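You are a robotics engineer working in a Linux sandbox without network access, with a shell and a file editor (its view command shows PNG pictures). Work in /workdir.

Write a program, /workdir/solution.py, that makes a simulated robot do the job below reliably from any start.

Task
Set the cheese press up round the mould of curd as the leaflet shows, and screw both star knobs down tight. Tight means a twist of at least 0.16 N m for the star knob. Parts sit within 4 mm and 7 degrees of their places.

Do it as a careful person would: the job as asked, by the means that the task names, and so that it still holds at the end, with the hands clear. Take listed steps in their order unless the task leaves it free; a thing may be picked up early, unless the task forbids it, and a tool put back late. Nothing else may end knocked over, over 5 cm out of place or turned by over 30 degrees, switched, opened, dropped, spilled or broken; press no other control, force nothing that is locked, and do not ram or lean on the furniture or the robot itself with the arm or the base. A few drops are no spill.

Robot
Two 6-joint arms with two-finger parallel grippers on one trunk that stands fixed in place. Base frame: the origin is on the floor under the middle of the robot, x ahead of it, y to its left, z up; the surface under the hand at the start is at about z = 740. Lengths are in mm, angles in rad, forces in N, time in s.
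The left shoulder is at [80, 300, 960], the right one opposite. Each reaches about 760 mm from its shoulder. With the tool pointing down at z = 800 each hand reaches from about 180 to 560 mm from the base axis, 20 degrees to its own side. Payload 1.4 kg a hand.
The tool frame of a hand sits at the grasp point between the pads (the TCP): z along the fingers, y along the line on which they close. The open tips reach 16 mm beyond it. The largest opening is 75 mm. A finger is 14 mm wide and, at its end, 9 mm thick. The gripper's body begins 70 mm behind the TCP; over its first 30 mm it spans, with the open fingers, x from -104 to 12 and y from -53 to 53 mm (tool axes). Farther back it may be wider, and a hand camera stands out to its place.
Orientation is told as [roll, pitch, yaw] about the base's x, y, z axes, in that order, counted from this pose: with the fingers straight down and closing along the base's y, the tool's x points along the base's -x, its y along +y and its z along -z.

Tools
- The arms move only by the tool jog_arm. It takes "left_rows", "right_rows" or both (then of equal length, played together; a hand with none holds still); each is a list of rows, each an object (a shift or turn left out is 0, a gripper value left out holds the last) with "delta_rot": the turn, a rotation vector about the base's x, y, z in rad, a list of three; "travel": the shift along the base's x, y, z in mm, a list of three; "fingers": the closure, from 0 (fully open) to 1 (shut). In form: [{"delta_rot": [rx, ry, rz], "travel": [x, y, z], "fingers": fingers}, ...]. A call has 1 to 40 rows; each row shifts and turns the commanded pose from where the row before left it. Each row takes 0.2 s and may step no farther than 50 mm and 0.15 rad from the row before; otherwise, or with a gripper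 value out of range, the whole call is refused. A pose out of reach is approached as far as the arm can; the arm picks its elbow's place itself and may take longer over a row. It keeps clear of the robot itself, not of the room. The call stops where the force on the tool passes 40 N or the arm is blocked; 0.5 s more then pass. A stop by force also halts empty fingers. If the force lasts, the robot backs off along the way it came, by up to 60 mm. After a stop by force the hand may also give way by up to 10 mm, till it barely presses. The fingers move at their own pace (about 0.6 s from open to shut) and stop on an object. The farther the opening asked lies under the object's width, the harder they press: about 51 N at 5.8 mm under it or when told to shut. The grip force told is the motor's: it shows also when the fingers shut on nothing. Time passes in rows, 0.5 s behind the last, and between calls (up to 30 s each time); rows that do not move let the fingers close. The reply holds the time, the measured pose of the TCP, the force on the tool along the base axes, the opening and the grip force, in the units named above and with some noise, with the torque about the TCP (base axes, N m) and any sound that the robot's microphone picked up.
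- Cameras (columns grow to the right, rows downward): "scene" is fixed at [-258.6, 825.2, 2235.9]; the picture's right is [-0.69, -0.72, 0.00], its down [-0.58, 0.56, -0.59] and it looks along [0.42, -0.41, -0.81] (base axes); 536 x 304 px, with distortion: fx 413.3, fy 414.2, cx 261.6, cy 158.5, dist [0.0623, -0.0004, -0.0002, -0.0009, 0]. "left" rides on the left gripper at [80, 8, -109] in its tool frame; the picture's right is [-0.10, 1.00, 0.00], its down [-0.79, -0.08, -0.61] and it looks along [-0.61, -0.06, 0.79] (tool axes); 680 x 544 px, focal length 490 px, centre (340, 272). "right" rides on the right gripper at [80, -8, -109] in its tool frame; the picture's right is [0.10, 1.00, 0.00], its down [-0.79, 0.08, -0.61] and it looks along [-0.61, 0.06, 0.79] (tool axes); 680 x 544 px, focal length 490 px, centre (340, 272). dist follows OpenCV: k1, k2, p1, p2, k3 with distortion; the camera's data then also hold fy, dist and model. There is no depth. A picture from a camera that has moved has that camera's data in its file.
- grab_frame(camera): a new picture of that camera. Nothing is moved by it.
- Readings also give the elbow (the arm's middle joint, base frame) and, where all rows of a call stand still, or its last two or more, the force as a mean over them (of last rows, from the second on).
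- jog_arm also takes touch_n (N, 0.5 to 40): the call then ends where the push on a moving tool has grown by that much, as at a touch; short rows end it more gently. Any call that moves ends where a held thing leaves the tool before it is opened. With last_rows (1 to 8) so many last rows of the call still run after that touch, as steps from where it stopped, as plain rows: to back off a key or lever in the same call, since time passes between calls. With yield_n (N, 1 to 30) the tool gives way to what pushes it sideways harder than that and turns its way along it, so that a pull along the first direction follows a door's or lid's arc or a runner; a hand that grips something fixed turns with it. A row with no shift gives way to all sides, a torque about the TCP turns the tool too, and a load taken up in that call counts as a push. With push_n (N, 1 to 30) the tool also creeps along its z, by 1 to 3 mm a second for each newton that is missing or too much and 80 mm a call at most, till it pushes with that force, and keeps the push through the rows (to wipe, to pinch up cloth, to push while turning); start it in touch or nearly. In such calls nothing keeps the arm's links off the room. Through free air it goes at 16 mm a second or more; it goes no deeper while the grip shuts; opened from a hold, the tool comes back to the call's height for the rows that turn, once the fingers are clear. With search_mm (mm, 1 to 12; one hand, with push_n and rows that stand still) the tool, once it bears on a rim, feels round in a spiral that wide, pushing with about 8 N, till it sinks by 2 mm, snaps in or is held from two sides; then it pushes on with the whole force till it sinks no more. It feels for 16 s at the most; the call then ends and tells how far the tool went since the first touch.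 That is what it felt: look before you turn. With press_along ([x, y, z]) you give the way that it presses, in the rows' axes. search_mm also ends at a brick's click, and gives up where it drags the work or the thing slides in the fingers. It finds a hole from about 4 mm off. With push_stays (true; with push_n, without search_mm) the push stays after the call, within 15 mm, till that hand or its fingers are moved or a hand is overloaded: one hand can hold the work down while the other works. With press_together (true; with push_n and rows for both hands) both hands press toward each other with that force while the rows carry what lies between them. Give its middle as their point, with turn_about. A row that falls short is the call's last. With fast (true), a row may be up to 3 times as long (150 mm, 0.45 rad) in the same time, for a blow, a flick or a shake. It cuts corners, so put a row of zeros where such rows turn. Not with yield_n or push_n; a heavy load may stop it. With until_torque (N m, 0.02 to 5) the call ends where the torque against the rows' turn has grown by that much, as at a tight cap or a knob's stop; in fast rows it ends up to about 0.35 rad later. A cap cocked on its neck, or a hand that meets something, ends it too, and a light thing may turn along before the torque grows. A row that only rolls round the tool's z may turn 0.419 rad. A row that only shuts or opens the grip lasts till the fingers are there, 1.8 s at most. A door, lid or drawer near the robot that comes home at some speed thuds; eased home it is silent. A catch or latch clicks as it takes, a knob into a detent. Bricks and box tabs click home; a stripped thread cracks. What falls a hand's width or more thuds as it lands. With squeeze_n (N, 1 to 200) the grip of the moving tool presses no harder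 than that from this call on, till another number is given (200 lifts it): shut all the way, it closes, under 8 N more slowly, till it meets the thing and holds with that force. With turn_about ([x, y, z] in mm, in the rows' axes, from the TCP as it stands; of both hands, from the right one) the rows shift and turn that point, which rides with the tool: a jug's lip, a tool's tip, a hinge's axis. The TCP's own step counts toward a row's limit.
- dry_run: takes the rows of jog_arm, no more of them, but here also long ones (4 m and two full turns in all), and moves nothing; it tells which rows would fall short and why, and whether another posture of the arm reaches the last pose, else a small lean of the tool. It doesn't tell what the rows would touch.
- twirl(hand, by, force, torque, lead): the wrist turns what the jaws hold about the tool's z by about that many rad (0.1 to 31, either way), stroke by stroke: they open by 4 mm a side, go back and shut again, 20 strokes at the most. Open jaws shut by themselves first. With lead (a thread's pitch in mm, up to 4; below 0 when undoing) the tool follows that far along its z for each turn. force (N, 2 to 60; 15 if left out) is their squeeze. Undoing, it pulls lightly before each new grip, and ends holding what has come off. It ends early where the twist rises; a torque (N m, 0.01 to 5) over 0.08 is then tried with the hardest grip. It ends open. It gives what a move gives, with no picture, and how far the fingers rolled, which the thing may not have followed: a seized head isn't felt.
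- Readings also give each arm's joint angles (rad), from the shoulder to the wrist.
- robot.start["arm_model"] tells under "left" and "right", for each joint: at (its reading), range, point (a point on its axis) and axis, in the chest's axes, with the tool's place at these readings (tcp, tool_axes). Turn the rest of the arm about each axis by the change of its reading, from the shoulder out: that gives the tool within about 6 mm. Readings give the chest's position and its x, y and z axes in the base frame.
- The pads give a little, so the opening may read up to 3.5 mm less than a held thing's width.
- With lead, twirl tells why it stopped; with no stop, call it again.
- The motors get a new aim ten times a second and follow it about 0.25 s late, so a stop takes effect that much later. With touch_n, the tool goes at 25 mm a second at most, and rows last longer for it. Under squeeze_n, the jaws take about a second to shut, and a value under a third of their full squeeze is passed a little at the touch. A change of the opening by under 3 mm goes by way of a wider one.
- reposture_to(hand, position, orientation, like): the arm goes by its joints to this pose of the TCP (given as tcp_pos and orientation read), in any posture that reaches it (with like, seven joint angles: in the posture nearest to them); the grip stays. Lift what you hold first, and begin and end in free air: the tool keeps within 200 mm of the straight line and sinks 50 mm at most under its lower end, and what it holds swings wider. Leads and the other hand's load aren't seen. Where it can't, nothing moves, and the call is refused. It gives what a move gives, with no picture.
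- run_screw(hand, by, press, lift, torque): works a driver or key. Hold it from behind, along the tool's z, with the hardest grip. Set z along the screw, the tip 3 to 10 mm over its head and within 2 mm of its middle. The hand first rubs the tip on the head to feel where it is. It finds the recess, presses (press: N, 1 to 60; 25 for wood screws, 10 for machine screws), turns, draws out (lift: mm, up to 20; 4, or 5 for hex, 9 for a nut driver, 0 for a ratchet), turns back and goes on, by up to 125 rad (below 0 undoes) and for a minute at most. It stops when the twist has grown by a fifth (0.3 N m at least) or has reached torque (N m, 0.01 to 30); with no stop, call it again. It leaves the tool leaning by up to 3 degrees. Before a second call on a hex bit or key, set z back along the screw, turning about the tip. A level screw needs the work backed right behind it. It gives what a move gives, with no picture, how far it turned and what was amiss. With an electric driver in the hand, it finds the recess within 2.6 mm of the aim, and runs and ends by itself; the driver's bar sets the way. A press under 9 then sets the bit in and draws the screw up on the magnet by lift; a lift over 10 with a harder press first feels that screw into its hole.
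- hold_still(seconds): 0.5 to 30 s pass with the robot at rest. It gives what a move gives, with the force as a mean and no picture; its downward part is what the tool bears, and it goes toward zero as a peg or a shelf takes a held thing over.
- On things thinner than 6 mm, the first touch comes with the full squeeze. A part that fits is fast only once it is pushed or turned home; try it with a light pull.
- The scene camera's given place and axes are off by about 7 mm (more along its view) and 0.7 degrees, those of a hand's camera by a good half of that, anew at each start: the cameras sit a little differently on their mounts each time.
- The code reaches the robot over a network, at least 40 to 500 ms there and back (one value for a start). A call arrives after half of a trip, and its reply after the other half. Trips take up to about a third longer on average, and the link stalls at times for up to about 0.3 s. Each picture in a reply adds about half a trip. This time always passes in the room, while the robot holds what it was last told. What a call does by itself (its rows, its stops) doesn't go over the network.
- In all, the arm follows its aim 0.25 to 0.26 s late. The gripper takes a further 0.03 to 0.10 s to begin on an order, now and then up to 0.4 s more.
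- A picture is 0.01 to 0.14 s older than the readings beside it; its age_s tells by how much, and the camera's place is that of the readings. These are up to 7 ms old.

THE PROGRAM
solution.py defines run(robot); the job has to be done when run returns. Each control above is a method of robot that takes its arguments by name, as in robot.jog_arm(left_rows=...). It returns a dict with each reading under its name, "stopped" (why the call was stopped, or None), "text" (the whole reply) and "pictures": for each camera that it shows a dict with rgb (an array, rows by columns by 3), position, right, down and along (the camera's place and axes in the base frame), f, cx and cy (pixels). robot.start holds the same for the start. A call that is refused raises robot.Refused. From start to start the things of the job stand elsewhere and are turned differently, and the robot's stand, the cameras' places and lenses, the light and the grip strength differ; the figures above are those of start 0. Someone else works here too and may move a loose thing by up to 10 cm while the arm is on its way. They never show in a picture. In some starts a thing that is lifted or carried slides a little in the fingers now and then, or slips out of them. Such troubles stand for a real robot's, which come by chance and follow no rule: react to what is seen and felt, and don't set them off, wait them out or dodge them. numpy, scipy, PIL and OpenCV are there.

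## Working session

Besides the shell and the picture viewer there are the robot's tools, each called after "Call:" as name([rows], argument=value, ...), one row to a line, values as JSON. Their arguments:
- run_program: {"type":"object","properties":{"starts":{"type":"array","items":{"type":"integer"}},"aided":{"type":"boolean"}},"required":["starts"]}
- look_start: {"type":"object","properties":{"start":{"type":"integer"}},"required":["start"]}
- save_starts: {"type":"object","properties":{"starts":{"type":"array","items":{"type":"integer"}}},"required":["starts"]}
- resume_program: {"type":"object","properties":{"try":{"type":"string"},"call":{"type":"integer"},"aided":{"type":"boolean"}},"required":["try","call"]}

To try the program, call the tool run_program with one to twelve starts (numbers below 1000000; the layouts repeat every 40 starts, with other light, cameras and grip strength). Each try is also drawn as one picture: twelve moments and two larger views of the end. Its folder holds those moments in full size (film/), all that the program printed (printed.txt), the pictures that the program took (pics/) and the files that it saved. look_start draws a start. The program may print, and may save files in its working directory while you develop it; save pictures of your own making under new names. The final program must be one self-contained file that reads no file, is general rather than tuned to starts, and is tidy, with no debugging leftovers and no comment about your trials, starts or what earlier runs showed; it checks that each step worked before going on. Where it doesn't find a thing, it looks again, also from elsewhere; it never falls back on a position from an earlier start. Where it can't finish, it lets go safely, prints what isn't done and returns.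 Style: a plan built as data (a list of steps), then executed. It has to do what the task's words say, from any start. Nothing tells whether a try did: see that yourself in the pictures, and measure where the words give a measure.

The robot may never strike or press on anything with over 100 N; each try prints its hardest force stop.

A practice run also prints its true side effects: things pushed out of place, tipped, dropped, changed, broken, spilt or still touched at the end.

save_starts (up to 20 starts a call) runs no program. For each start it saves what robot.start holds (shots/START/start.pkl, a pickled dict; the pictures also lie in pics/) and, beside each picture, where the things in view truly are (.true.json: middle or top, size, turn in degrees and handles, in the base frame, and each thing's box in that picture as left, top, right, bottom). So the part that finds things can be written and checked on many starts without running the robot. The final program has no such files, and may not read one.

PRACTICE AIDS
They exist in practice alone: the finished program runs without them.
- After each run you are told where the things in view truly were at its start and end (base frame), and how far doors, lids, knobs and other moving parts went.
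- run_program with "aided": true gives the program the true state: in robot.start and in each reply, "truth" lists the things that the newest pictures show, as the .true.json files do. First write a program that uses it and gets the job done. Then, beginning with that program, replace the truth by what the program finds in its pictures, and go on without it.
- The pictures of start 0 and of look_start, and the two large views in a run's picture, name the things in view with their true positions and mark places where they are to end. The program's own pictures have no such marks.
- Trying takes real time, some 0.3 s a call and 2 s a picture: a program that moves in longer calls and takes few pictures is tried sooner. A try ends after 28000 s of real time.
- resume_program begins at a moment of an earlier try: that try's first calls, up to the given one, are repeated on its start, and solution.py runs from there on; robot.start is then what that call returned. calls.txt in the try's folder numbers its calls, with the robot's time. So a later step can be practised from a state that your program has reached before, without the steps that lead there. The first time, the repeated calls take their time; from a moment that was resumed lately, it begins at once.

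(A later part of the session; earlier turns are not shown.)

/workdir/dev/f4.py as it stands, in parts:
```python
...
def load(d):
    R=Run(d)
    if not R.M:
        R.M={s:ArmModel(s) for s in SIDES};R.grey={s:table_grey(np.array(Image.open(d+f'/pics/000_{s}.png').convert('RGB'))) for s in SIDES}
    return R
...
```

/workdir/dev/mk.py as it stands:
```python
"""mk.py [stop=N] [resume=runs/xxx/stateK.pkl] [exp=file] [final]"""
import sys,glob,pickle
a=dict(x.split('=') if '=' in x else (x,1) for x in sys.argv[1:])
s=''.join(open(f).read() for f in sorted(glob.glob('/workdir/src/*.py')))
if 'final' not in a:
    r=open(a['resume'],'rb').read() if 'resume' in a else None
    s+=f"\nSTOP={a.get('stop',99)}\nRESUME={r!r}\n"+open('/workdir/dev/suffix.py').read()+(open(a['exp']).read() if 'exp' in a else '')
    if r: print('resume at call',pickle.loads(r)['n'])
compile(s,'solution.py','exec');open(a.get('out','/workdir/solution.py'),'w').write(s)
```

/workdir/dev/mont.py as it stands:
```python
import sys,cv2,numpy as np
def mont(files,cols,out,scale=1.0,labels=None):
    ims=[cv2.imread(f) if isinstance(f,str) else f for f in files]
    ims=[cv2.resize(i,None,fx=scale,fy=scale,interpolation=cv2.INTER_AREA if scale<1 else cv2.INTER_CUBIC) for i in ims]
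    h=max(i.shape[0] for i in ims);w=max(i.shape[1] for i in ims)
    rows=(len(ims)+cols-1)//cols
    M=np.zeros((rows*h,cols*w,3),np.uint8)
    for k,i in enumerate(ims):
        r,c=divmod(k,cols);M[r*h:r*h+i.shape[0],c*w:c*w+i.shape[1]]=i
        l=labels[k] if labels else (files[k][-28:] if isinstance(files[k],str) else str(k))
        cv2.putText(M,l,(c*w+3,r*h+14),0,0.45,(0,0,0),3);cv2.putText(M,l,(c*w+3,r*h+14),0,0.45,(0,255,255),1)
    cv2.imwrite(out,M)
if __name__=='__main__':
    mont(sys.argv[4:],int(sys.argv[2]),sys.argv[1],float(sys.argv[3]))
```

```bash
cd /workdir && cat > dev/restate.py <<'E'
"""restate.py run K N -> dev/st.pkl: room state K, arms as at call N"""
import sys,pickle
d,k,n=sys.argv[1],sys.argv[2],int(sys.argv[3])
st=pickle.load(open(f'runs/{d}/state{k}.pkl','rb'));L=pickle.load(open(f'runs/{d}/log.pkl','rb'))
st['n']=n;st['reply']={a:b for a,b in next(e[2] for e in L[n::-1] if 'left_tcp_pos' in e[2]).items() if a!='pictures'}
pickle.dump(st,open('dev/st.pkl','wb'))
E
python dev/restate.py 026_start160 1 83 && python dev/mk.py stop=2 resume=dev/st.pkl; sed -n 80,86p runs/026_start160/calls.txt | cut -c1-150; sed -n 104,110p runs/022_start101/calls.txt | cut -c1-150; grep "^\[10[3-8]\]" runs/022_start101/lines.txt | cut -c1-150; ls runs/022_start101 runs | grep -v "^0[01]" | head -30
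```

```text
resume at call 83
80 181.7 s jog_arm
81 181.9 s grab_frame
82 184.1 s jog_arm
83 185.6 s jog_arm
84 185.9 s grab_frame
85 190.3 s jog_arm
86 190.5 s grab_frame
104 188.7 s jog_arm
105 188.8 s grab_frame
106 190.9 s jog_arm
107 192.4 s jog_arm
108 192.5 s grab_frame
109 196.1 s jog_arm
110 196.3 s grab_frame
[103]   mv l 1 [672. 126. 842.] err [ 0.4 -0.8  1.3] [ 0.2 -0.   0.2] F [2.2, -0.6, 2.0] w 75.3  
[104]   open l 28 -> 27.4 0.0 
[105]  match mould [706.6  86.3 744.6] y-0.0 l0.1 shift [ 5.5 14.2  2.8] sc 0.36 fill -0.13 n190 REJECTED
[105] TROUBLE the mould is not where it was
[106]   mv l 1 [604.  99. 888.] err [-1.7  0.7 -4.2] [ 0.   0.4 -0.4] F [-3.4, 2.8, -0.1] w 27.4  
[107]   open l 75 -> 74.7 0.1 
[108]  scan 1s  -mould
runs:
020_start41
020_start52
020_start58
020_start77
021_start58
022_start100
022_start101
022_start103
022_start105
022_start108
022_start111
022_start115
022_start119
023_start101
024_start122
024_start124
024_start125
024_start127
024_start128
024_start130
024_start131
024_start133
024_start134
024_start136
024_start143
024_start153
025_start137
025_start138
025_start139
```

Call:
resume_program(try="026_start160", call=83)

```text
start 160: the program ran to its end; ended at 267 s after 49 calls; force stops 0; side effects: none; picture: runs/028_start160/film.png
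truly, at the start (base frame, mm): whey tray middle [490.0, 323.0, 751.0], turned 111.0 degrees; curd mould middle [718.0, 278.0, 779.0], turned -130.0 degrees; press follower middle [665.0, 431.0, 763.0], turned 3.0 degrees; pusher block middle [404.0, 453.0, 761.0], turned -157.0 degrees; pressure bar middle [434.0, 109.0, 749.0], turned -95.0 degrees; press spring middle [410.0, -29.0, 756.0], turned -148.0 degrees; brass collar middle [480.0, -186.0, 748.0], turned 23.0 degrees; press spring middle [419.0, -253.0, 756.0], turned -88.0 degrees; brass collar middle [500.0, -123.0, 748.0], turned -106.0 degrees; star knob middle [476.0, -267.0, 754.0], turned 58.0 degrees; star knob middle [417.0, -150.0, 754.0], turned -136.0 degrees; cream spout middle [427.0, -470.0, 757.0], turned 100.0 degrees; skim milk spout middle [263.0, -525.0, 757.0], turned 82.0 degrees; separator leaflet middle [697.0, -580.0, 873.0], turned -90.0 degrees; press leaflet middle [750.0, -50.0, 873.0], turned -89.0 degrees
truly, at the end (base frame, mm): whey tray middle [553.0, 94.0, 773.0], turned 167.0 degrees; curd mould middle [554.0, 93.0, 806.0], turned -107.0 degrees; press follower middle [665.0, 431.0, 763.0], turned 3.0 degrees; pusher block middle [404.0, 453.0, 761.0], turned -157.0 degrees; pressure bar middle [434.0, 109.0, 749.0], turned -95.0 degrees; brass collar middle [480.0, -186.0, 748.0], turned 23.0 degrees; press spring middle [419.0, -253.0, 756.0], turned -88.0 degrees; brass collar middle [500.0, -123.0, 748.0], turned -106.0 degrees; star knob middle [476.0, -267.0, 754.0], turned 58.0 degrees; star knob middle [417.0, -150.0, 754.0], turned -136.0 degrees; press leaflet middle [750.0, -50.0, 873.0], turned -89.0 degrees; cream spout middle [427.0, -470.0, 757.0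], turned 100.0 degrees; skim milk spout middle [263.0, -525.0, 757.0], turned 82.0 degrees; tap plug middle [493.0, -605.0, 799.0], turned 90.0 degrees; tap block middle [493.0, -605.0, 754.0], turned 90.0 degrees; separator drum middle [248.0, -730.0, 778.0], turned 90.0 degrees
calls 132 cpu 19 troubles 0
```

```bash
cd /workdir && cut -c1-190 runs/028_start160/lines.txt | head -50; python dev/restate.py 022_start101 1 107 && python dev/mk.py stop=2 resume=dev/st.pkl
```

```text
[83] STATE 1
[84]   mv l 1 [623. 277. 892.] err [-0.4  0.5 -2.5] [0.1 0.1 0.1] F [1.8, 0.5, -0.7] w 74.8  
[85]  scan 1s  -mould
[86]   mv l 1 [445. 268. 962.] err [ 1.4 -1.5  2.8] [ 0.2 -0.4 -0.2] F [-0.8, -0.4, -0.9] w 74.8  
[87]  scan 1s 
[88]   mv l 1 [558. 265. 931.] err [-0.1 -0.1  3.1] [-0.4  0.3 -0.1] F [-5.1, 0.7, -1.1] w 74.8  
[89]  scan 1s foll(665,431)~3 +moul(789,257)~6
[90]   mv l 1 [619. 263. 940.] err [-0.5 -0.9  0.7] [ 0.2 -0.8  0.1] F [0.2, -0.1, 0.0] w 74.8  
[91]  scan 0s moul(788,261)~3
[91] plan mould [788.5 260.7 742.7] y-0.0 l0.1 None None 5s
[92]   mv l 1 [733. 292. 838.] err [-2.3 -0.5 -1.7] [ 0.   0.8 -0.2] F [-2.4, 0.4, 0.6] w 74.8  
[93]   open l 28 -> 27.5 0.1 
[94]  match mould [787.3 262.8 742.2] y-0.0 l0.1 shift [-1.2  2.1 -0.4] sc 0.76 fill 0.07 n83
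[95]   mv l 2 [777. 303. 819.] err [1.9 0.2 1.3] [-0.3 -0.4  0.5] F [-14.5, 1.6, 3.2] w 27.5  
[96]  match mould [787.  263.7 740.7] y-0.0 l0.1 shift [-0.3  0.9 -1.5] sc 0.79 fill -0.14 n61
[97]   mv l 1 [777. 304. 817.] err [ 0.1 -0.5 -2.8] [ 0.2  0.1 -0. ] F [-0.4, -0.6, -0.6] w 27.5  
[98]   mv l 1 [777. 304. 817.] err [ 0.  -0.4 -2.4] [ 0.2  0.1 -0. ] F [3.7, -0.5, -0.7] w 27.5  
[99]   open l 0 -> 8.2 51.1 
[100]   mv l 1 [777. 303. 817.] err [0. 0. 0.] [0. 0. 0.] F [2.7, 0.0, -0.3] w 8.2  
[101]  load shift [-0.3  1.5 -3.1] turn [ 0.3 -0.1  0.5] sc 0.77 fill 0.15 n65 
[102]   mv l 1 [698. 307. 817.] err [1.5 0.4 0.8] [-0.1  0.1 -0.1] F [3.0, -0.2, -0.5] w 8.1  
[103]   open l 14 -> 14.1 0.0 
[104]   mv l 1 [652. 300. 836.] err [-1.5  2.6 -2.9] [ 0.1  0.3 -0. ] F [0.7, 0.7, -1.4] w 14.0  
[105]   mv l 1 [610. 269. 889.] err [0.4 0.7 5.8] [ 0.1 -0.3  0.4] F [-2.5, 0.7, -0.2] w 14.0  
[106]   open l 75 -> 74.8 0.1 
[107]  scan 0s moul(702,267)~3
[107] plan mould [702.2 267.2 742. ] y-0.5 l0.1 left tilt 47 at (-2, 42, 70) cost 0.7 yaw -1>30 direct 1s
[108]   mv l 1 [658. 310. 850.] err [-0.7 -1.7  1.2] [ 0.1  0.  -0.2] F [0.1, 0.0, -0.3] w 74.8  
[109]   open l 28 -> 28.4 0.0 
[110]  match mould [701.4 270.3 742.2] y-0.5 l0.2 shift [-0.9  3.1  0.2] sc 0.74 fill -0.15 n203
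[111]   mv l 2 [694. 312. 816.] err [-0.4  0.1  0.2] [-0.  -0.1 -0.2] F [-3.1, -0.5, 0.8] w 28.4  
[112]  match mould [701.4 270.5 741.7] y-0.5 l0.2 shift [-0.   0.2 -0.5] sc 0.74 fill -0.18 n203
[113]   open l 0 -> 5.8 50.6 
[114]   mv l 1 [694. 312. 844.] err [ -7.4   0.1 -24.1] [-0.1  2.8 -0.1] F [-0.9, -0.2, -4.4] w 5.8  
[115]   mv l 1 [694. 312. 844.] err [ -8.8   0.8 -14.6] [0.4 3.1 0.2] F [0.2, -0.8, -3.0] w 5.7  
[116]   mv l 1 [694. 312. 844.] err [-0.7  0.3 -2.6] [0.2 0.1 0.1] F [1.7, -0.5, -4.0] w 5.7  
[117]  load shift [ 1.8  0.  -2.3] turn [ 0.3 -0.4  0.2] sc 0.61 fill -0.24 n197 
[118]   mv l 3 [529. 129. 872.] err [ 3.1  2.2 20.2] [ 3.5 -0.7 -1.5] F [-0.4, 0.2, -2.9] w 5.7  
[119]   mv l 1 [529. 129. 872.] err [0.5 0.1 1.1] [ 0.6 -0.5  0.6] F [-2.8, 0.9, -1.2] w 5.7  
[120]  load shift [ 0.9  1.1 -1. ] turn [-0.  -0.   0.3] sc 0.76 fill 0.09 n199 
[120]  assembly [-0.8  2.2  0.8] 0.78 n126
[121]   mv l 1 [530. 131. 869.] err [-1.4  0.2 -2.5] [-0.1  0.3  0.1] F [-0.4, 0.2, -3.0] w 5.7  
[121]  creep 1 steps [-1.4  0.2 -0.1] then [-1.4  0.2 -0.1]
[122]  load shift [ 0.1  0.  -0.1] turn [ 0.  0. -0.] sc 0.77 fill 0.10 n200 
[122]  assembly [-0.6  1.7  0.9] 0.76 n139
[122] lined mould (0, 0) [-1.9  0.7  5.8] tilt 47 head 30
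[123]   mv l 1 [530. 130. 862.] err [ 1.1 -0.3  3.7] [-0.1 -0.1 -0.1] F [-0.7, -0.2, -3.3] w 5.7  
[124]   mv l 1 [530. 130. 862.] err [-0.9 -0.7 -2.3] [ 0.   0.1 -0.2] F [-6.9, 4.0, -2.8] w 5.7  
[125]   mv l 1 [530. 130. 856.] err [-0.   0.5  1.8] [-0.2  0.1  0.2] F [-0.2, 0.4, -2.6] w 5.7  
[126]   mv l 1 [530. 130. 853.] err [1.  0.3 0.5] [-0.2 -0.4  0.2] F [-0.4, -0.1, -2.3] w 5.7  
resume at call 107
```

Call:
resume_program(try="022_start101", call=107)

```text
start 101: the program ran to its end; ended at 291 s after 64 calls; force stops 0; side effects: none; picture: runs/029_start101/film.png
truly, at the start (base frame, mm): whey tray middle [449.0, 145.0, 751.0], turned 85.0 degrees; curd mould middle [701.0, 71.0, 779.0], turned 44.0 degrees; press follower middle [580.0, 276.0, 763.0], turned -83.0 degrees; pusher block middle [592.0, 102.0, 761.0], turned 178.0 degrees; pressure bar middle [416.0, -87.0, 749.0], turned -93.0 degrees; press spring middle [520.0, -353.0, 756.0], turned -51.0 degrees; brass collar middle [398.0, -441.0, 748.0], turned 54.0 degrees; press spring middle [552.0, -444.0, 756.0], turned -141.0 degrees; brass collar middle [433.0, -382.0, 748.0], turned -101.0 degrees; star knob middle [419.0, -253.0, 754.0], turned 137.0 degrees; star knob middle [580.0, -327.0, 754.0], turned 70.0 degrees; skim milk spout middle [263.0, -725.0, 757.0], turned 82.0 degrees; cream spout middle [427.0, -670.0, 757.0], turned 100.0 degrees; linen tray middle [388.0, 552.0, 758.0], turned -90.0 degrees; tap block middle [493.0, -805.0, 754.0], turned 90.0 degrees
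truly, at the end (base frame, mm): whey tray middle [552.0, -106.0, 773.0], turned 65.0 degrees; curd mould middle [553.0, -106.0, 806.0], turned 59.0 degrees; press follower middle [580.0, 276.0, 763.0], turned -83.0 degrees; pusher block middle [592.0, 102.0, 761.0], turned 178.0 degrees; pressure bar middle [416.0, -87.0, 749.0], turned -93.0 degrees; press spring middle [520.0, -353.0, 756.0], turned -51.0 degrees; brass collar middle [398.0, -441.0, 748.0], turned 54.0 degrees; press spring middle [552.0, -444.0, 756.0], turned -141.0 degrees; brass collar middle [433.0, -382.0, 748.0], turned -101.0 degrees; star knob middle [419.0, -253.0, 754.0], turned 137.0 degrees; star knob middle [580.0, -327.0, 754.0], turned 70.0 degrees; press leaflet middle [743.0, -242.0, 873.0], turned -92.0 degrees; cream spout middle [427.0, -670.0, 757.0], turned 100.0 degrees
While trying to fit the mould: the mould is not where it was.
calls 171 cpu 19 troubles 1
```

```bash
cd /workdir && cut -c1-190 runs/029_start101/lines.txt | head -52
```

```text
[107] STATE 1
[108]   mv l 1 [605. 100. 888.] err [0.6 0.7 2.5] [-0.2  0.  -0. ] F [-10.0, 3.5, -1.4] w 75.3  
[109]  scan 1s  -mould
[110]   mv l 1 [403.  64. 948.] err [ 1.   0.4 -5.1] [0.3 0.3 0. ] F [0.5, -0.3, 0.0] w 75.3  
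[111]  scan 1s bloc(595,100)~3
[112]   mv l 1 [540.  98. 929.] err [-1.  -1.8  2.2] [-0.1 -0.2  0. ] F [7.5, -3.7, 2.0] w 75.3  
[113]  scan 0s 
[114]   mv l 1 [549. 202. 929.] err [-1.7  1.8 -2. ] [0.  0.3 0.1] F [3.2, -0.5, -0.1] w 75.3  
[115]  scan 1s +moul(799,57)~9
[116]   mv l 1 [582. 121. 967.] err [ 1.3 -0.1  4.7] [-0.3 -0.4 -0.1] F [2.4, -0.1, 1.9] w 75.3  
[117]  scan 1s moul(789,58)~4
[117] plan mould [789.4  57.8 740.4] y0.0 l0.0 None None 0s
[118]   mv l 1 [786. 100. 871.] err [-1.2 -3.  -1.8] [-0.2  0.2 -0.4] F [-5.8, 1.3, 0.2] w 75.3  
[119]   open l 28 -> 27.5 0.1 
[120]  match mould [790.4  64.7 740.1] y-0.0 l0.0 shift [ 0.9  6.8 -0.3] sc 0.46 fill -0.04 n127 REJECTED
[120] TROUBLE the mould is not where it was
[121]   mv l 1 [573. 122. 970.] err [ 1.8  2.8 -4.9] [ 0.2 -0.   0.3] F [6.6, -2.4, 1.2] w 27.5  
[122]   open l 75 -> 75.1 0.0 
[123]  scan 0s moul(788,61)~4
[123] plan mould [788.1  61.  742.2] y0.0 l0.0 None None 0s
[124]   mv l 1 [784. 103. 873.] err [-1.7 -3.8  5.2] [-0.1 -0.3 -0.8] F [-10.3, 3.6, 1.4] w 75.1  
[125]   open l 28 -> 28.1 0.0 
[126]  match mould [789.7  66.6 740.1] y-0.0 l0.0 shift [ 1.6  5.5 -2.2] sc 0.72 fill -0.03 n83
[127]   mv l 2 [786. 109. 821.] err [ 0.1 -0.9  2.6] [ 0.1 -0.1  0.1] F [-3.5, 0.2, 1.4] w 28.1  
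[128]  match mould [789.3  64.2 739.6] y-0.0 l0.1 shift [-0.3 -2.4 -0.4] sc 0.60 fill -0.06 n54
[129]   mv l 1 [786. 107. 820.] err [0.2 0.5 1. ] [ 0.1 -0.1  0.1] F [-1.3, 0.2, 1.1] w 28.1  
[130]   open l 0 -> 3.6 55.8 
[131]   mv l 1 [786. 106. 823.] err [0. 0. 0.] [0. 0. 0.] F [-3.2, 0.8, 0.2] w 3.6  
[132]  load shift [ 1.   0.4 -2.6] turn [0.  0.1 0.5] sc 0.70 fill -0.30 n51 
[133]   mv l 1 [728. 161. 823.] err [ 1.6 -3.5  0.9] [-0.5 -0.5  0.2] F [2.8, -1.7, 0.5] w 3.6  
[134]   open l 14 -> 14.7 0.1 
[135]   mv l 1 [729. 159. 872.] err [ -3.    2.8 -10.4] [0.3 1.4 0.3] F [1.9, -0.2, -1.4] w 14.7  
[136]   mv l 1 [729. 159. 872.] err [-0.3  1.  -0.8] [0.1 0.2 0.1] F [0.5, -0.7, -0.2] w 14.7  
[137]   mv l 1 [632. 136. 886.] err [1.1 2.6 7.9] [-0.2 -0.9  0.2] F [-13.1, 3.4, -1.8] w 14.7  
[138]   mv l 1 [632. 136. 886.] err [ 0.3 -2.3  2.3] [-0.  -0.3 -0.2] F [-0.8, 0.0, -0.1] w 14.7  
[139]   open l 75 -> 74.9 0.1 
[140]  scan 0s moul(729,110)~2
[140] plan mould [729.1 110.3 742.2] y0.1 l0.1 left tilt 60 at (4, 41, 73) cost 1.7 yaw -10>10 direct 2s
[141]   mv l 1 [691. 159. 843.] err [ 1.1 -1.8  8.3] [ 0.1 -0.4 -0.4] F [0.0, -0.2, 2.0] w 74.9  
[142]   mv l 1 [691. 159. 843.] err [-1.6 -0.4 -4.4] [ 0.   0.2 -0.2] F [-2.7, -0.9, 0.2] w 74.9  
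[143]   open l 28 -> 28.4 0.0 
[144]  match mould [730.  114.2 740.8] y0.1 l0.1 shift [ 0.9  3.9 -1.4] sc 0.74 fill -0.15 n194
[145]   mv l 2 [734. 155. 816.] err [1.8 1.1 0.9] [ 0.  -0.4  0.3] F [-4.3, 0.6, 0.6] w 28.4  
[146]  match mould [730.5 114.3 740.1] y0.1 l0.1 shift [ 0.5  0.1 -0.6] sc 0.56 fill -0.14 n51
[147]   mv l 1 [735. 155. 816.] err [ 1.1 -0.2  1.5] [-0.2 -0.3 -0.1] F [-0.7, -0.6, 1.0] w 28.4  
[148]   mv l 1 [735. 155. 816.] err [-0.7  0.7 -2.2] [ 0.1  0.5 -0. ] F [-11.4, 3.2, 2.6] w 28.4  
[149]   open l 0 -> 6.9 55.7 
[150]   mv l 1 [735. 155. 842.] err [ -7.3   0.8 -23.4] [ 0.6  2.7 -0.2] F [11.6, -3.2, -4.7] w 6.8  
[151]   mv l 1 [735. 155. 842.] err [-10.3   5.3 -20.6] [1.5 3.6 0.5] F [2.3, -0.4, -4.4] w 6.8  
[152]   mv l 1 [735. 155. 842.] err [ 0.1  0.  -2. ] [ 0.2  0.6 -0.4] F [2.4, 0.0, -3.6] w 6.8  
[153]  load shift [0.4 2.4 0.1] turn [-0.5  0.2  1.1] sc 0.66 fill 0.01 n54 
[154]   mv l 3 [544. -66. 871.] err [ 5.4  3.3 15.6] [ 4.1 -2.2 -1.1] F [-1.8, 3.3, -2.7] w 5.9  
```

View /workdir/runs/029_start101/film.png

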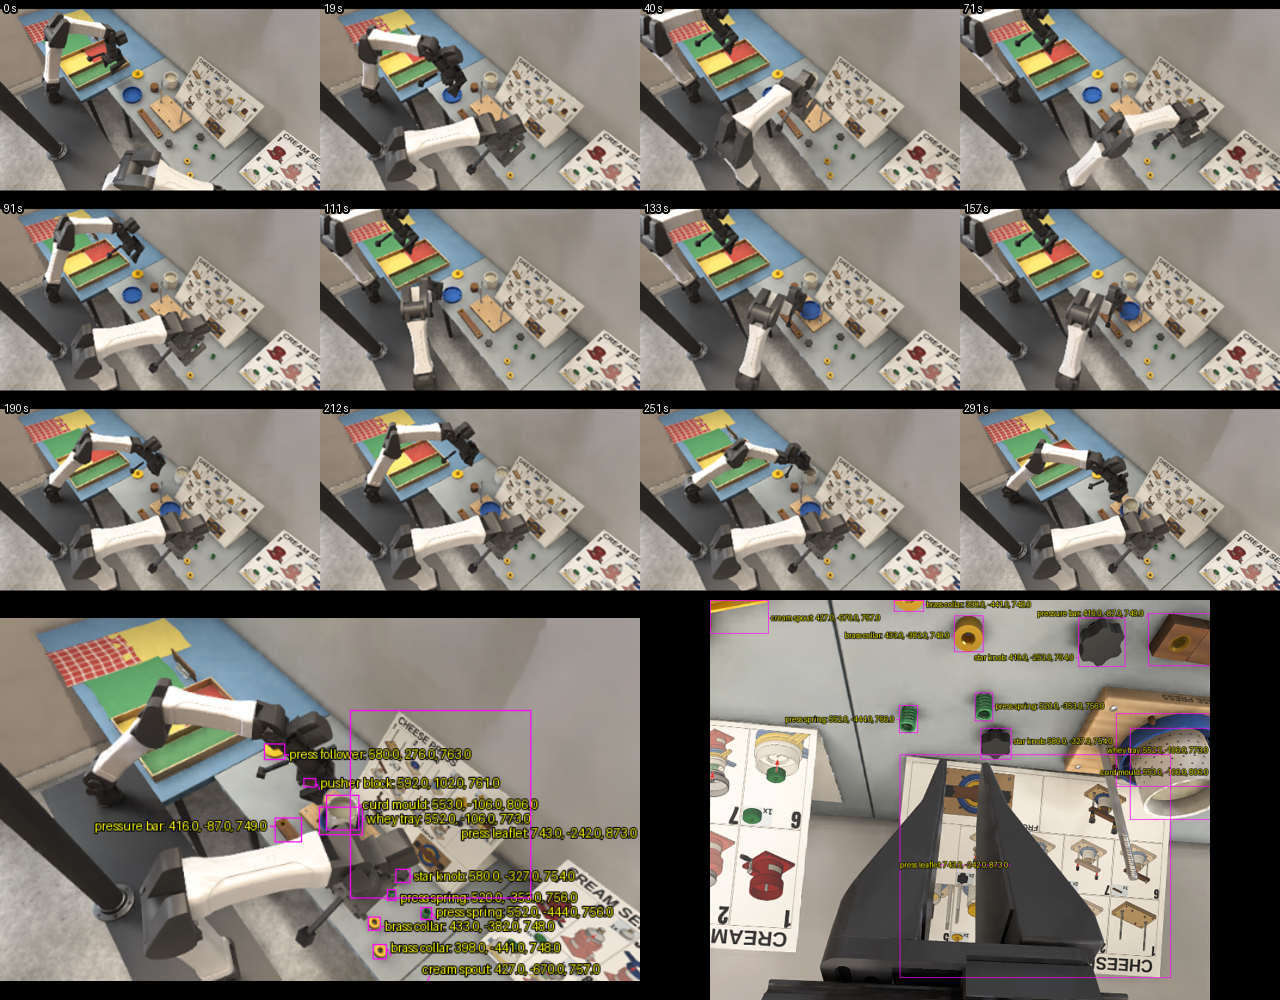

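```bash
cd /workdir && awk -F'[][]' '$2>=296 && $2<=392' runs/026_start192/lines.txt | grep -v "  mv" | cut -c1-170
```

```text
[297]  creep 3 steps [-0.5  0.7 -0.1] then [-0.5  0.7 -0.1]
[298]  load shift [-0.  0.  0.] turn [-0.1 -0.1  0. ] sc 0.89 fill 0.77 n97 
[298]  assembly [ 0.8 -1.3 -1. ] 0.56 n465
[298] lined collar (0, 0) [-0.1  1.6  5.3] tilt 42 head -30
[305]  creep 7 steps [-1.  -0.1 11.7] then [-0.5  0.3 13.5]
[306]  load shift [ 0. -0. -0.] turn [ 0.  0. -0.] sc 0.89 fill 0.78 n97 
[306] lower collar FAILED [-0.5  0.3 28.5]
[309]  load shift [-0.  0.  0.] turn [-0.  0.  0.] sc 0.91 fill 0.77 n97 
[309]  assembly [ 1.1 -0.9 -0.4] 0.56 n464
[311]  creep 2 steps [-0.8 -0.4 -2.6] then [-0.8 -0.4 -2.6]
[312]  load shift [ 0.  0. -0.] turn [-0. -0.  0.] sc 0.90 fill 0.77 n97 
[312]  assembly [ 1.  -2.2 -1.2] 0.60 n471
[312] lined collar (-2.5, 0) [-0.7  0.9  4.3] tilt 42 head -30
[319]  creep 7 steps [ 0.4  0.3 10.7] then [0.3 1.7 9.6]
[320]  load shift [ 0.  -0.  -0.1] turn [ 0. -0. -0.] sc 0.90 fill 0.78 n97 
[320] lower collar FAILED [ 0.3  1.7 24.6]
[323]  load shift [-0.  -0.   0.1] turn [ 0.   0.1 -0. ] sc 0.90 fill 0.78 n97 
[323]  assembly [ 0.7 -1.4 -1.7] 0.60 n348
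[326]  creep 3 steps [-0.  -0.3 -3.3] then [-0.  -0.3 -3.3]
[327]  load shift [-0.  0.  0.] turn [-0.  -0.1  0. ] sc 0.92 fill 0.78 n97 
[327]  assembly [ 0.6 -1.7 -0.9] 0.53 n449
[327] lined collar (3, 0) [0.2 0.1 2. ] tilt 42 head -30
[332]  creep 5 steps [ 1.5 -0.6 13.4] then [ 1.7 -0.5 13.9]
[333]  load shift [ 0.   0.  -0.1] turn [ 0.  0. -0.] sc 0.91 fill 0.78 n97 
[333] lower collar FAILED [ 1.7 -0.5 28.9]
[336]  load shift [-0.1 -0.   0.1] turn [ 0.  0. -0.] sc 0.91 fill 0.77 n97 
[336]  assembly [ 1.1 -0.4 -0.6] 0.54 n435
[338]  creep 2 steps [0.4 0.4 1.2] then [0.4 0.4 1.2]
[339]  load shift [ 0. -0. -0.] turn [ 0. -0. -0.] sc 0.90 fill 0.77 n97 
[339]  assembly [ 1.7 -0.8 -1.7] 0.56 n439
[339] lined collar (0, 3) [-0.3  0.9  8.3] tilt 42 head -30
[345]  creep 6 steps [ 2.  -0.  14.4] then [ 1.8 -0.5 14.8]
[346]  load shift [ 0.  -0.  -0.1] turn [ 0. -0. -0.] sc 0.90 fill 0.78 n97 
[346] lower collar FAILED [ 1.8 -0.5 29.8]
[349]  load shift [-0.  -0.   0.1] turn [ 0.   0.1 -0. ] sc 0.91 fill 0.77 n97 
[349]  assembly [-0.  -1.6 -1.2] 0.51 n399
[351]  creep 2 steps [-0.4 -0.1  1.1] then [-0.4 -0.1  1.1]
[352]  load shift [-0.  0. -0.] turn [-0.  -0.1  0. ] sc 0.90 fill 0.77 n97 
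[352]  assembly [ 0.6 -2.  -1.8] 0.54 n451
[352] lined collar (0, -3) [-1.2  0.2  7.7] tilt 42 head -30
[358]  creep 6 steps [ 2.3 -0.7 14.5] then [ 2.8 -2.3 14.5]
[359]  load shift [ 0.  0. -0.] turn [-0.  0.  0.] sc 0.92 fill 0.78 n97 
[359] lower collar FAILED [ 2.8 -2.3 29.5]
[361] TROUBLE the collar does not go in
[363]  load shift [-0. -0. -0.] turn [ 0.  -0.2 -0. ] sc 0.86 fill 0.79 n97 
[370]  creep 7 steps [ 0.9 -1.2  1.5] then [ 0.9 -1.2  1.5]
[371]   open l 39 -> 39.0 0.1 
[376]  scan 1s coll(396,-236)~2 coll(459,-251)~2 knob(461,-360)~3
[376] plan collar [ 396.  -236.1  739.8] y0.1 l0.0 right tilt 35 at (-3, 0, 16) cost 1.8 yaw 10>39 direct 3s
[378]   open r 53 -> 53.3 0.0 
[379]  match collar [ 396.6 -237.3  742.3] y0.1 l0.0 shift [ 0.6 -1.2  2.4] sc 0.91 fill 0.93 n98
[381]  match collar [ 395.  -237.   742.9] y0.1 l0.0 shift [-1.7  0.4  0.6] sc 0.93 fill 0.81 n98
[384]   open r 0 -> 27.9 56.4 
[386]  load shift [ 0.4 -0.  -0.6] turn [-0.1 -0.1  0.1] sc 0.94 fill 0.86 n98 
[389]  load shift [ 0. -0. -0.] turn [-0. -0.  0.] sc 0.94 fill 0.89 n98 
[389]  assembly [-3.   2.1 -0.1] 0.54 n149
[390]  creep 1 steps [-1.4  0.6 -0.6] then [-1.4  0.6 -0.6]
[391]  load shift [ 0.  0. -0.] turn [-0. -0.  0.] sc 0.92 fill 0.89 n98 
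[391]  assembly [-3.3  2.3 -0.4] 0.56 n139
[391] lined collar (0, 0) [-1.1  0.5  5. ] tilt 35 head 39
```

```bash
cd /workdir && awk -F'[][]' '$2>=290 && $2<=425' runs/026_start181/lines.txt | grep -v "  mv" | cut -c1-170
```

```text
[291]  creep 2 steps [ 0.8  0.5 -1.8] then [ 0.8  0.5 -1.8]
[291] lower spring OK [0.3 0.4 0.2]
[292]   open r 31 -> 30.6 0.1 
[294]  assembly [ 2.  -1.  -0.2] 0.62 n154
[294] placed spring was [ -0.4  87.4 151. ] y-49.8 l0.0 seen [ -1.   88.5 151.2] y-4.8 l0.1 sc 0.84 fill 0.78 n74
[294] STATE 6
[296]   open r 75 -> 74.9 0.1 
[297]  scan 1s knob(581,-328)~2 spri(551,-445)~2
[297] plan spring [ 551.1 -444.7  740.8] y135.0 l0.0 right tilt 35 at (0, 0, 21) cost 1.1 yaw -15>10 direct 2s
[299]   open r 45 -> 44.6 0.1 
[300]  match spring [ 550.8 -446.8  741. ] y-135.1 l0.0 shift [-0.3 -2.1  0.2] sc 0.84 fill 0.90 n79
[302]  match spring [ 550.8 -444.8  740.4] y-180.0 l0.0 shift [ 0.1  2.  -0.6] sc 0.71 fill 0.84 n89
[305]   open r 0 -> 20.1 55.5 
[308]  load shift [ 0.2 -0.  -0.2] turn [ 0.  -0.8 -0. ] sc 0.71 fill 0.75 n82 
[310]  load shift [-0.3  0.   0.1] turn [ 0.2 -1.1 -0.1] sc 0.71 fill 0.66 n85 
[310]  assembly [ 0.3 -1.5  0.2] 0.72 n95
[313]  creep 3 steps [-0.6  0.  -0.9] then [-0.6  0.  -0.9]
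[314]  load shift [-0.1 -0.1  0.1] turn [ 0.1 -0.4 -0.1] sc 0.73 fill 0.71 n86 
[314]  assembly [ 0.3 -4.7  0. ] 0.69 n131
[315]  creep 1 steps [-0.2 -0.3 -1.4] then [-0.2 -0.3 -1.4]
[316]  load shift [ 0.  -0.1 -0.1] turn [ 0.1 -0.2 -0.1] sc 0.71 fill 0.69 n84 
[316]  assembly [-0.2 -4.6  0.4] 0.71 n143
[316] lined spring (0, 0) [ 0.1 -0.5  1.4] tilt 35 head 5
[322]  creep 6 steps [ 1.7  1.1 11. ] then [ 2.2 -0.2 11.3]
[323]  load shift [-0.1 -0.   0. ] turn [ 0.1 -0.2 -0.1] sc 0.71 fill 0.71 n84 
[323] lower spring FAILED [ 2.2 -0.2 58.3]
[326]  load shift [ 0.1 -0.1 -0.1] turn [ 0.1 -0.  -0. ] sc 0.70 fill 0.69 n84 
[326]  assembly [ 0.1 -3.3  0.4] 0.67 n122
[327]  creep 1 steps [-0.5  1.4 -1. ] then [-0.5  1.4 -1. ]
[328]  load shift [ 0.   0.  -0.1] turn [-0.  0.  0.] sc 0.75 fill 0.68 n84 
[328]  assembly [ 0.3 -4.2  0.5] 0.67 n144
[331]  creep 2 steps [-0.3 -0.1 -2.4] then [-0.3 -0.1 -2.4]
[332]  load shift [-0.1 -0.   0. ] turn [ 0. -0. -0.] sc 0.74 fill 0.70 n84 
[332]  assembly [ 0.2 -4.8  0.1] 0.70 n148
[332] lined spring (-2.5, 0) [-0.1  0.6  4. ] tilt 35 head 5
[338]  creep 6 steps [ 2.1 -0.2 11.6] then [ 2.1 -0.6 12. ]
[339]  load shift [-0.1 -0.   0.1] turn [-0. -0.  0.] sc 0.71 fill 0.69 n84 
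[339] lower spring FAILED [ 2.1 -0.6 59. ]
[342]  load shift [-0.3 -0.1  0.2] turn [ 0.1 -0.2 -0.1] sc 0.75 fill 0.70 n84 
[342]  assembly [ 0.1 -0.3  0.1] 0.72 n103
[344]  creep 2 steps [0.6 0.7 0.6] then [0.6 0.7 0.6]
[345]  load shift [ 0.4  0.1 -0.3] turn [ 0.   0.2 -0. ] sc 0.71 fill 0.70 n85 
[345]  assembly [ 0.3 -3.3  0.1] 0.68 n114
[346]  creep 1 steps [-0.6  1.8 -5.7] then [-0.6  1.8 -5.7]
[347]  load shift [ 0.   0.  -0.2] turn [-0.  0.  0.] sc 0.74 fill 0.69 n84 
[347]  assembly [ 0.4 -5.   0.6] 0.72 n138
[350]  creep 2 steps [-0.2  0.3 -1.5] then [-0.2  0.3 -1.5]
[351]  load shift [ 0.1 -0.1  0. ] turn [ 0.1  0.2 -0. ] sc 0.73 fill 0.71 n84 
[351]  assembly [ 0.4 -4.6  0.5] 0.67 n124
[351] lined spring (3, 0) [-0.1 -0.2  4.6] tilt 35 head 5
[358]  creep 7 steps [ 1.7  1.  11.1] then [ 2.   1.  11.4]
[359]  load shift [-0.1 -0.   0.2] turn [ 0.  0. -0.] sc 0.70 fill 0.70 n84 
[359] lower spring FAILED [ 2.   1.  58.4]
[362]  load shift [ 0.1 -0.  -0.2] turn [ 0.1 -0.1 -0. ] sc 0.72 fill 0.69 n84 
[362]  assembly [-0.1 -0.6 -0.1] 0.64 n112
[363]  creep 1 steps [-0.4 -0.  -0.7] then [-0.4 -0.  -0.7]
[364]  load shift [ 0.1  0.  -0.1] turn [ 0.  0. -0.] sc 0.70 fill 0.70 n84 
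[364]  assembly [ 0.  -0.9  0.2] 0.70 n135
[364] lined spring (0, 3) [-0.7  0.2  5. ] tilt 35 head 5
[371]  creep 7 steps [ 1.5  0.8 11.8] then [ 1.   1.2 12.1]
[372]  load shift [-0.1  0.   0.2] turn [ 0.  -0.5 -0. ] sc 0.72 fill 0.70 n82 
[372] lower spring FAILED [ 1.   1.2 59.1]
[375]  load shift [-0.1 -0.   0.1] turn [ 0.1 -0.1 -0. ] sc 0.72 fill 0.70 n81 
[375]  assembly [ 0.5 -4.8  0. ] 0.69 n121
[378]  creep 2 steps [ 0.1  0.2 -2.7] then [ 0.1  0.2 -2.7]
[379]  load shift [-0.1 -0.1 -0.1] turn [ 0.1  0.3 -0. ] sc 0.68 fill 0.70 n84 
[379]  assembly [ 0.1 -4.3  0.8] 0.67 n144
[379] lined spring (0, -3) [ 0.5 -0.3  2.6] tilt 35 head 5
[385]  creep 6 steps [ 1.3  0.2 11. ] then [ 0.1 -0.3 11.6]
[386]  load shift [-0.1 -0.1  0.1] turn [-0.  -0.2  0. ] sc 0.69 fill 0.71 n84 
[386] lower spring FAILED [ 0.1 -0.3 58.6]
[387] TROUBLE the spring does not go in
[389]  load shift [ 0.4  0.1 -0.4] turn [-0.1  0.1  0.1] sc 0.66 fill 0.79 n84 
[392]  creep 3 steps [ 0.4 -0.2  1.2] then [ 0.4 -0.2  1.2]
[393]   open r 31 -> 31.2 0.1 
[396]   open r 75 -> 74.7 0.1 
[397]  scan 1s knob(581,-328)~2 spri(553,-445)~2
[397] plan spring [ 553.2 -444.8  740.4] y125.0 l0.0 right tilt 42 at (-3, 0, 28) cost 1.7 yaw -15>10 direct 2s
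[399]   open r 45 -> 44.7 0.1 
[400]  match spring [ 553.4 -446.   740.6] y-145.0 l0.0 shift [ 0.2 -1.2  0.3] sc 0.82 fill 0.89 n86
[402]  match spring [ 553.1 -445.4  740.4] y-145.0 l0.0 shift [-0.3  0.6 -0.2] sc 0.66 fill 0.85 n79
[404]   open r 0 -> 19.4 56.6 
[407]  load shift [-0.1  0.  -0.2] turn [ 0.1  0.3 -0.1] sc 0.69 fill 0.79 n80 
[409]  load shift [ 0.3 -0.1  1. ] turn [ 0.1 -0.1 -0.1] sc 0.71 fill 0.74 n79 
[409]  assembly [ 0.2 -1.7 -0.1] 0.73 n75
[411]  creep 2 steps [-0.8  0.2 -1.1] then [-0.8  0.2 -1.1]
[412]  load shift [-0.2  0.1  0. ] turn [-0.1 -0.6  0.1] sc 0.72 fill 0.72 n80 
[412]  assembly [ 0.1 -1.9  0.1] 0.74 n99
[412] lined spring (0, 0) [-0.9  0.4  4.7] tilt 42 head 10
[417]  creep 5 steps [ 0.3 -0.8  1.2] then [ 0.3 -0.8  1.2]
[418]  load shift [-0.1 -0.  -0. ] turn [-0.  -0.3  0. ] sc 0.70 fill 0.74 n81 
[420]  creep 2 steps [ 0.  -0.  -1.1] then [ 0.  -0.  -1.1]
[420] lower spring OK [ 0.4 -0.8  0.9]
[421]   open r 31 -> 30.7 0.0 
[423]  assembly [ 1.9 -0.2 -1. ] 0.64 n355
[423] placed spring was [  0.5 -90.6 151. ] y-120.0 l0.0 seen [  0.3 -89.1 151.3] y-165.1 l0.2 sc 0.80 fill 0.80 n77
[423] STATE 7
[425]   open r 75 -> 75.0 0.0 
```

```bash
cd /workdir && cat dev/ovs.py; python dev/ovs.py 520 026_start181:310_assembly,314_assembly,316_assembly,364_assembly,323_load,412_assembly
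```

```text
"""ovs.py size run:glob ..."""
import sys,glob,os,cv2;sys.path.insert(0,'/workdir/dev')
from mont import mont
S=int(sys.argv[1]);F=[];N=[]
for a in sys.argv[2:]:
    r,ns=a.split(':');d=sorted(glob.glob(f'/workdir/runs/{r}*'))[-1]
    for n in ns.split(','):
        k,_,t=n.partition('_')
        for f in sorted(glob.glob(f'{d}/ov/{int(k):03d}_{t}*')): F.append(f);N.append(d.split('start')[-1]+' '+os.path.basename(f)[:-4])
I=[cv2.imread(f) for f in F]
I=[cv2.resize(i,None,fx=S/i.shape[1],fy=S/i.shape[1],interpolation=cv2.INTER_AREA if S<i.shape[1] else cv2.INTER_CUBIC) for i in I]
mont(I,min(len(I),1560//S),'/workdir/dev/m1.png',1,N);print(len(F))
6
```

View /workdir/dev/m1.png

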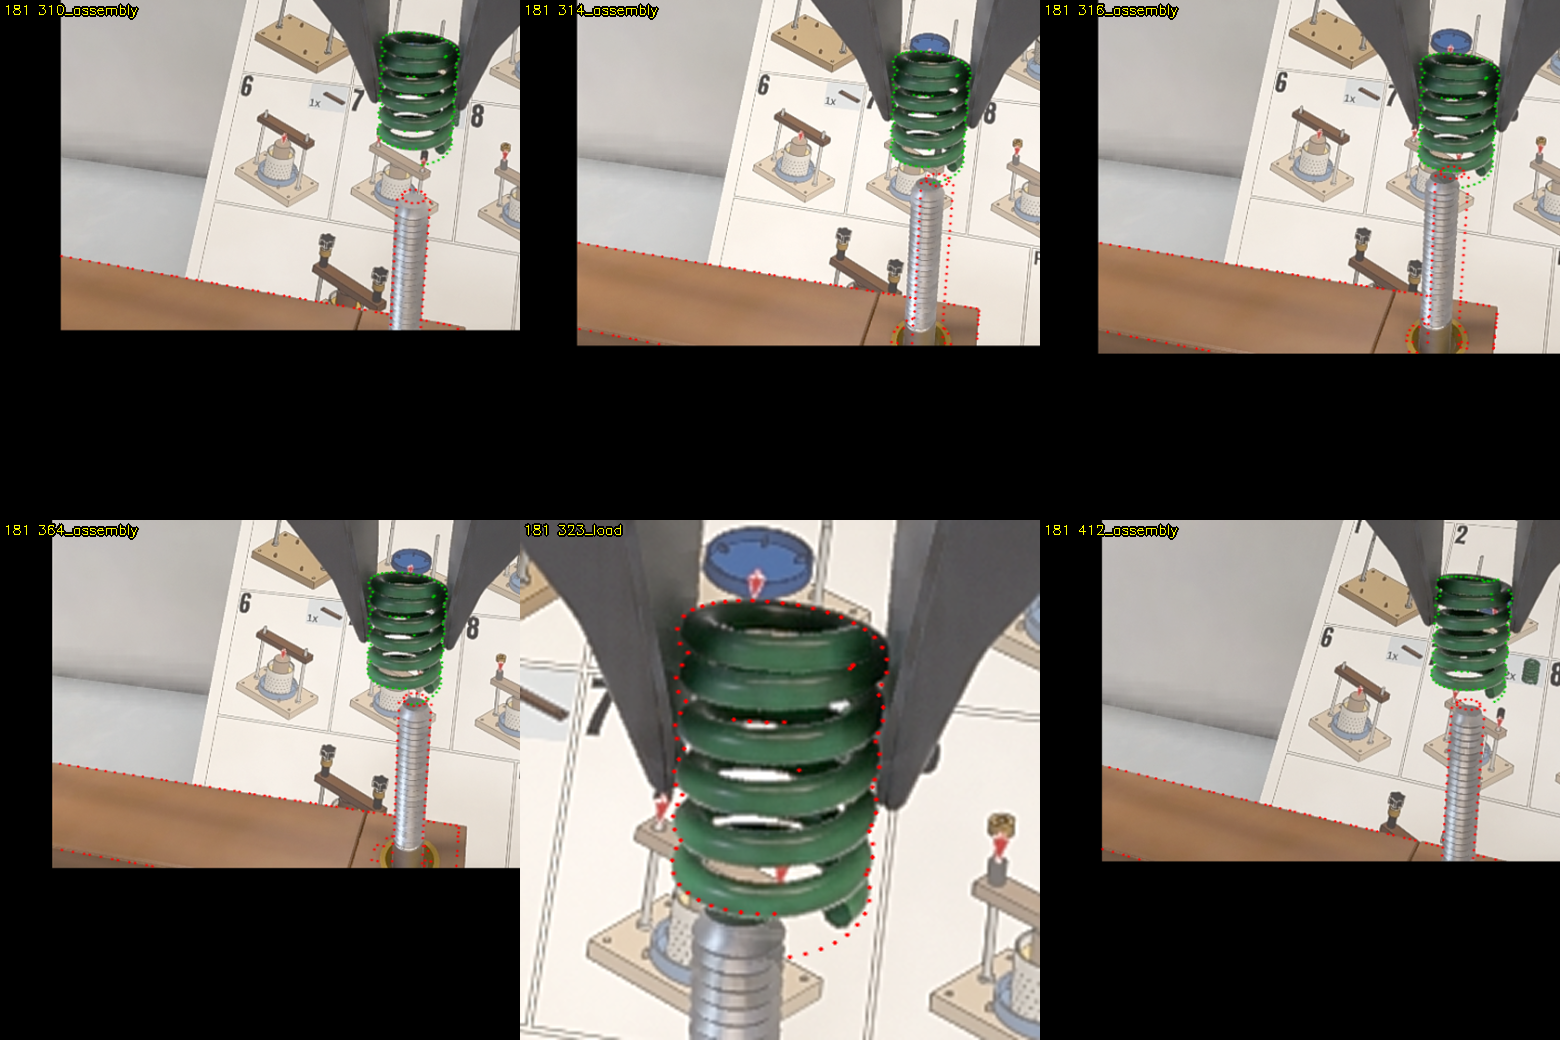

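```bash
cd /workdir && python dev/ovs.py 520 026_start192:298_assembly,306_load,320_load,333_load,346_load,359_load; awk -F'[][]' '$2>=298 && $2<=321' runs/026_start192/lines.txt | cut -c1-170
```

```text
6
[298]  load shift [-0.  0.  0.] turn [-0.1 -0.1  0. ] sc 0.89 fill 0.77 n97 
[298]  assembly [ 0.8 -1.3 -1. ] 0.56 n465
[298] lined collar (0, 0) [-0.1  1.6  5.3] tilt 42 head -30
[299]   mv l 1 [501.  35. 972.] err [-0.3 -0.9  1. ] [-0.1  0.  -0.4] F [2.5, -0.7, -0.4] w 27.3  
[300]   mv l 1 [501.  35. 969.] err [-0.7  0.5  0.1] [0.1 0.2 0. ] F [-0.1, -0.1, -1.1] w 27.3  
[301]   mv l 1 [501.  35. 965.] err [-0.7  0.2  3.9] [ 0.2  0.1 -0. ] F [1.7, 0.3, 2.8] w 27.3  
[302]   mv l 1 [501.  35. 965.] err [-0.7  0.6  3.7] [-0.2 -0.5  0. ] F [0.8, -0.4, 4.8] w 27.3  
[303]   mv l 1 [501.  35. 964.] err [-0.2  1.1  3.7] [-0.2 -0.5  0.1] F [-2.1, 1.7, 4.1] w 27.3  
[304]   mv l 1 [501.  35. 964.] err [-1.  -0.1  3.9] [-0.1 -0.3  0. ] F [-3.5, 2.3, 3.6] w 27.3  
[305]   mv l 1 [497.  36. 979.] err [ 3.  -0.7 -9.6] [0.2 0.6 0.2] F [-4.1, 2.4, -1.4] w 27.3  
[305]  creep 7 steps [-1.  -0.1 11.7] then [-0.5  0.3 13.5]
[306]  load shift [ 0. -0. -0.] turn [ 0.  0. -0.] sc 0.89 fill 0.78 n97 
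[306] lower collar FAILED [-0.5  0.3 28.5]
[307]   mv l 1 [500.  35. 982.] err [ 0.2 -0.2 -6. ] [0.2 0.3 0. ] F [0.4, 0.0, -1.9] w 27.3  
[308]   mv l 1 [498.  37. 983.] err [ 0.5  0.2 -4.1] [ 0.3  0.2 -0.2] F [1.9, -0.8, -0.8] w 27.3  
[309]  load shift [-0.  0.  0.] turn [-0.  0.  0.] sc 0.91 fill 0.77 n97 
[309]  assembly [ 1.1 -0.9 -0.4] 0.56 n464
[310]   mv l 1 [499.  36. 976.] err [-0.7 -0.4  2.6] [-0.   0.1 -0.3] F [2.8, -1.1, -0.7] w 27.3  
[311]   mv l 1 [499.  36. 976.] err [-0.8 -0.4 -1.6] [ 0.  -0.1  0.1] F [1.6, -1.6, 0.4] w 27.3  
[311]  creep 2 steps [-0.8 -0.4 -2.6] then [-0.8 -0.4 -2.6]
[312]  load shift [ 0.  0. -0.] turn [-0. -0.  0.] sc 0.90 fill 0.77 n97 
[312]  assembly [ 1.  -2.2 -1.2] 0.60 n471
[312] lined collar (-2.5, 0) [-0.7  0.9  4.3] tilt 42 head -30
[313]   mv l 1 [499.  35. 970.] err [0.4 0.9 3.1] [-0.1 -0.1 -0. ] F [-2.3, 1.4, -1.9] w 27.3  
[314]   mv l 1 [499.  35. 969.] err [ 0.5 -1.2  4.1] [-0.3 -0.4 -0. ] F [1.4, -0.8, 0.8] w 27.3  
[315]   mv l 1 [499.  35. 969.] err [-0.1 -0.4 -1.2] [0.1 0.2 0. ] F [4.6, -2.5, 0.8] w 27.3  
[316]   mv l 1 [499.  35. 964.] err [0.2 0.3 3.1] [-0.2 -0.4  0. ] F [1.3, 0.6, 2.6] w 27.3  
[317]   mv l 1 [499.  35. 963.] err [0.3 0.4 3.5] [-0.1 -0.4  0.1] F [0.6, 0.9, 2.8] w 27.3  
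[318]   mv l 1 [499.  35. 963.] err [0.4 0.3 3.8] [-0.2 -0.4  0.1] F [-0.4, -0.2, 4.6] w 27.3  
[319]   mv l 1 [500.  36. 978.] err [ -1.1   0.9 -12.6] [ 0.6  1.2 -0.1] F [-5.0, 2.7, -1.5] w 27.3  
[319]  creep 7 steps [ 0.4  0.3 10.7] then [0.3 1.7 9.6]
[320]  load shift [ 0.  -0.  -0.1] turn [ 0. -0. -0.] sc 0.90 fill 0.78 n97 
[320] lower collar FAILED [ 0.3  1.7 24.6]
[321]   mv l 1 [499.  37. 982.] err [ 0.5 -0.5 -2.7] [ 0.1 -0.   0.1] F [-1.5, 0.8, -2.9] w 27.3  
```

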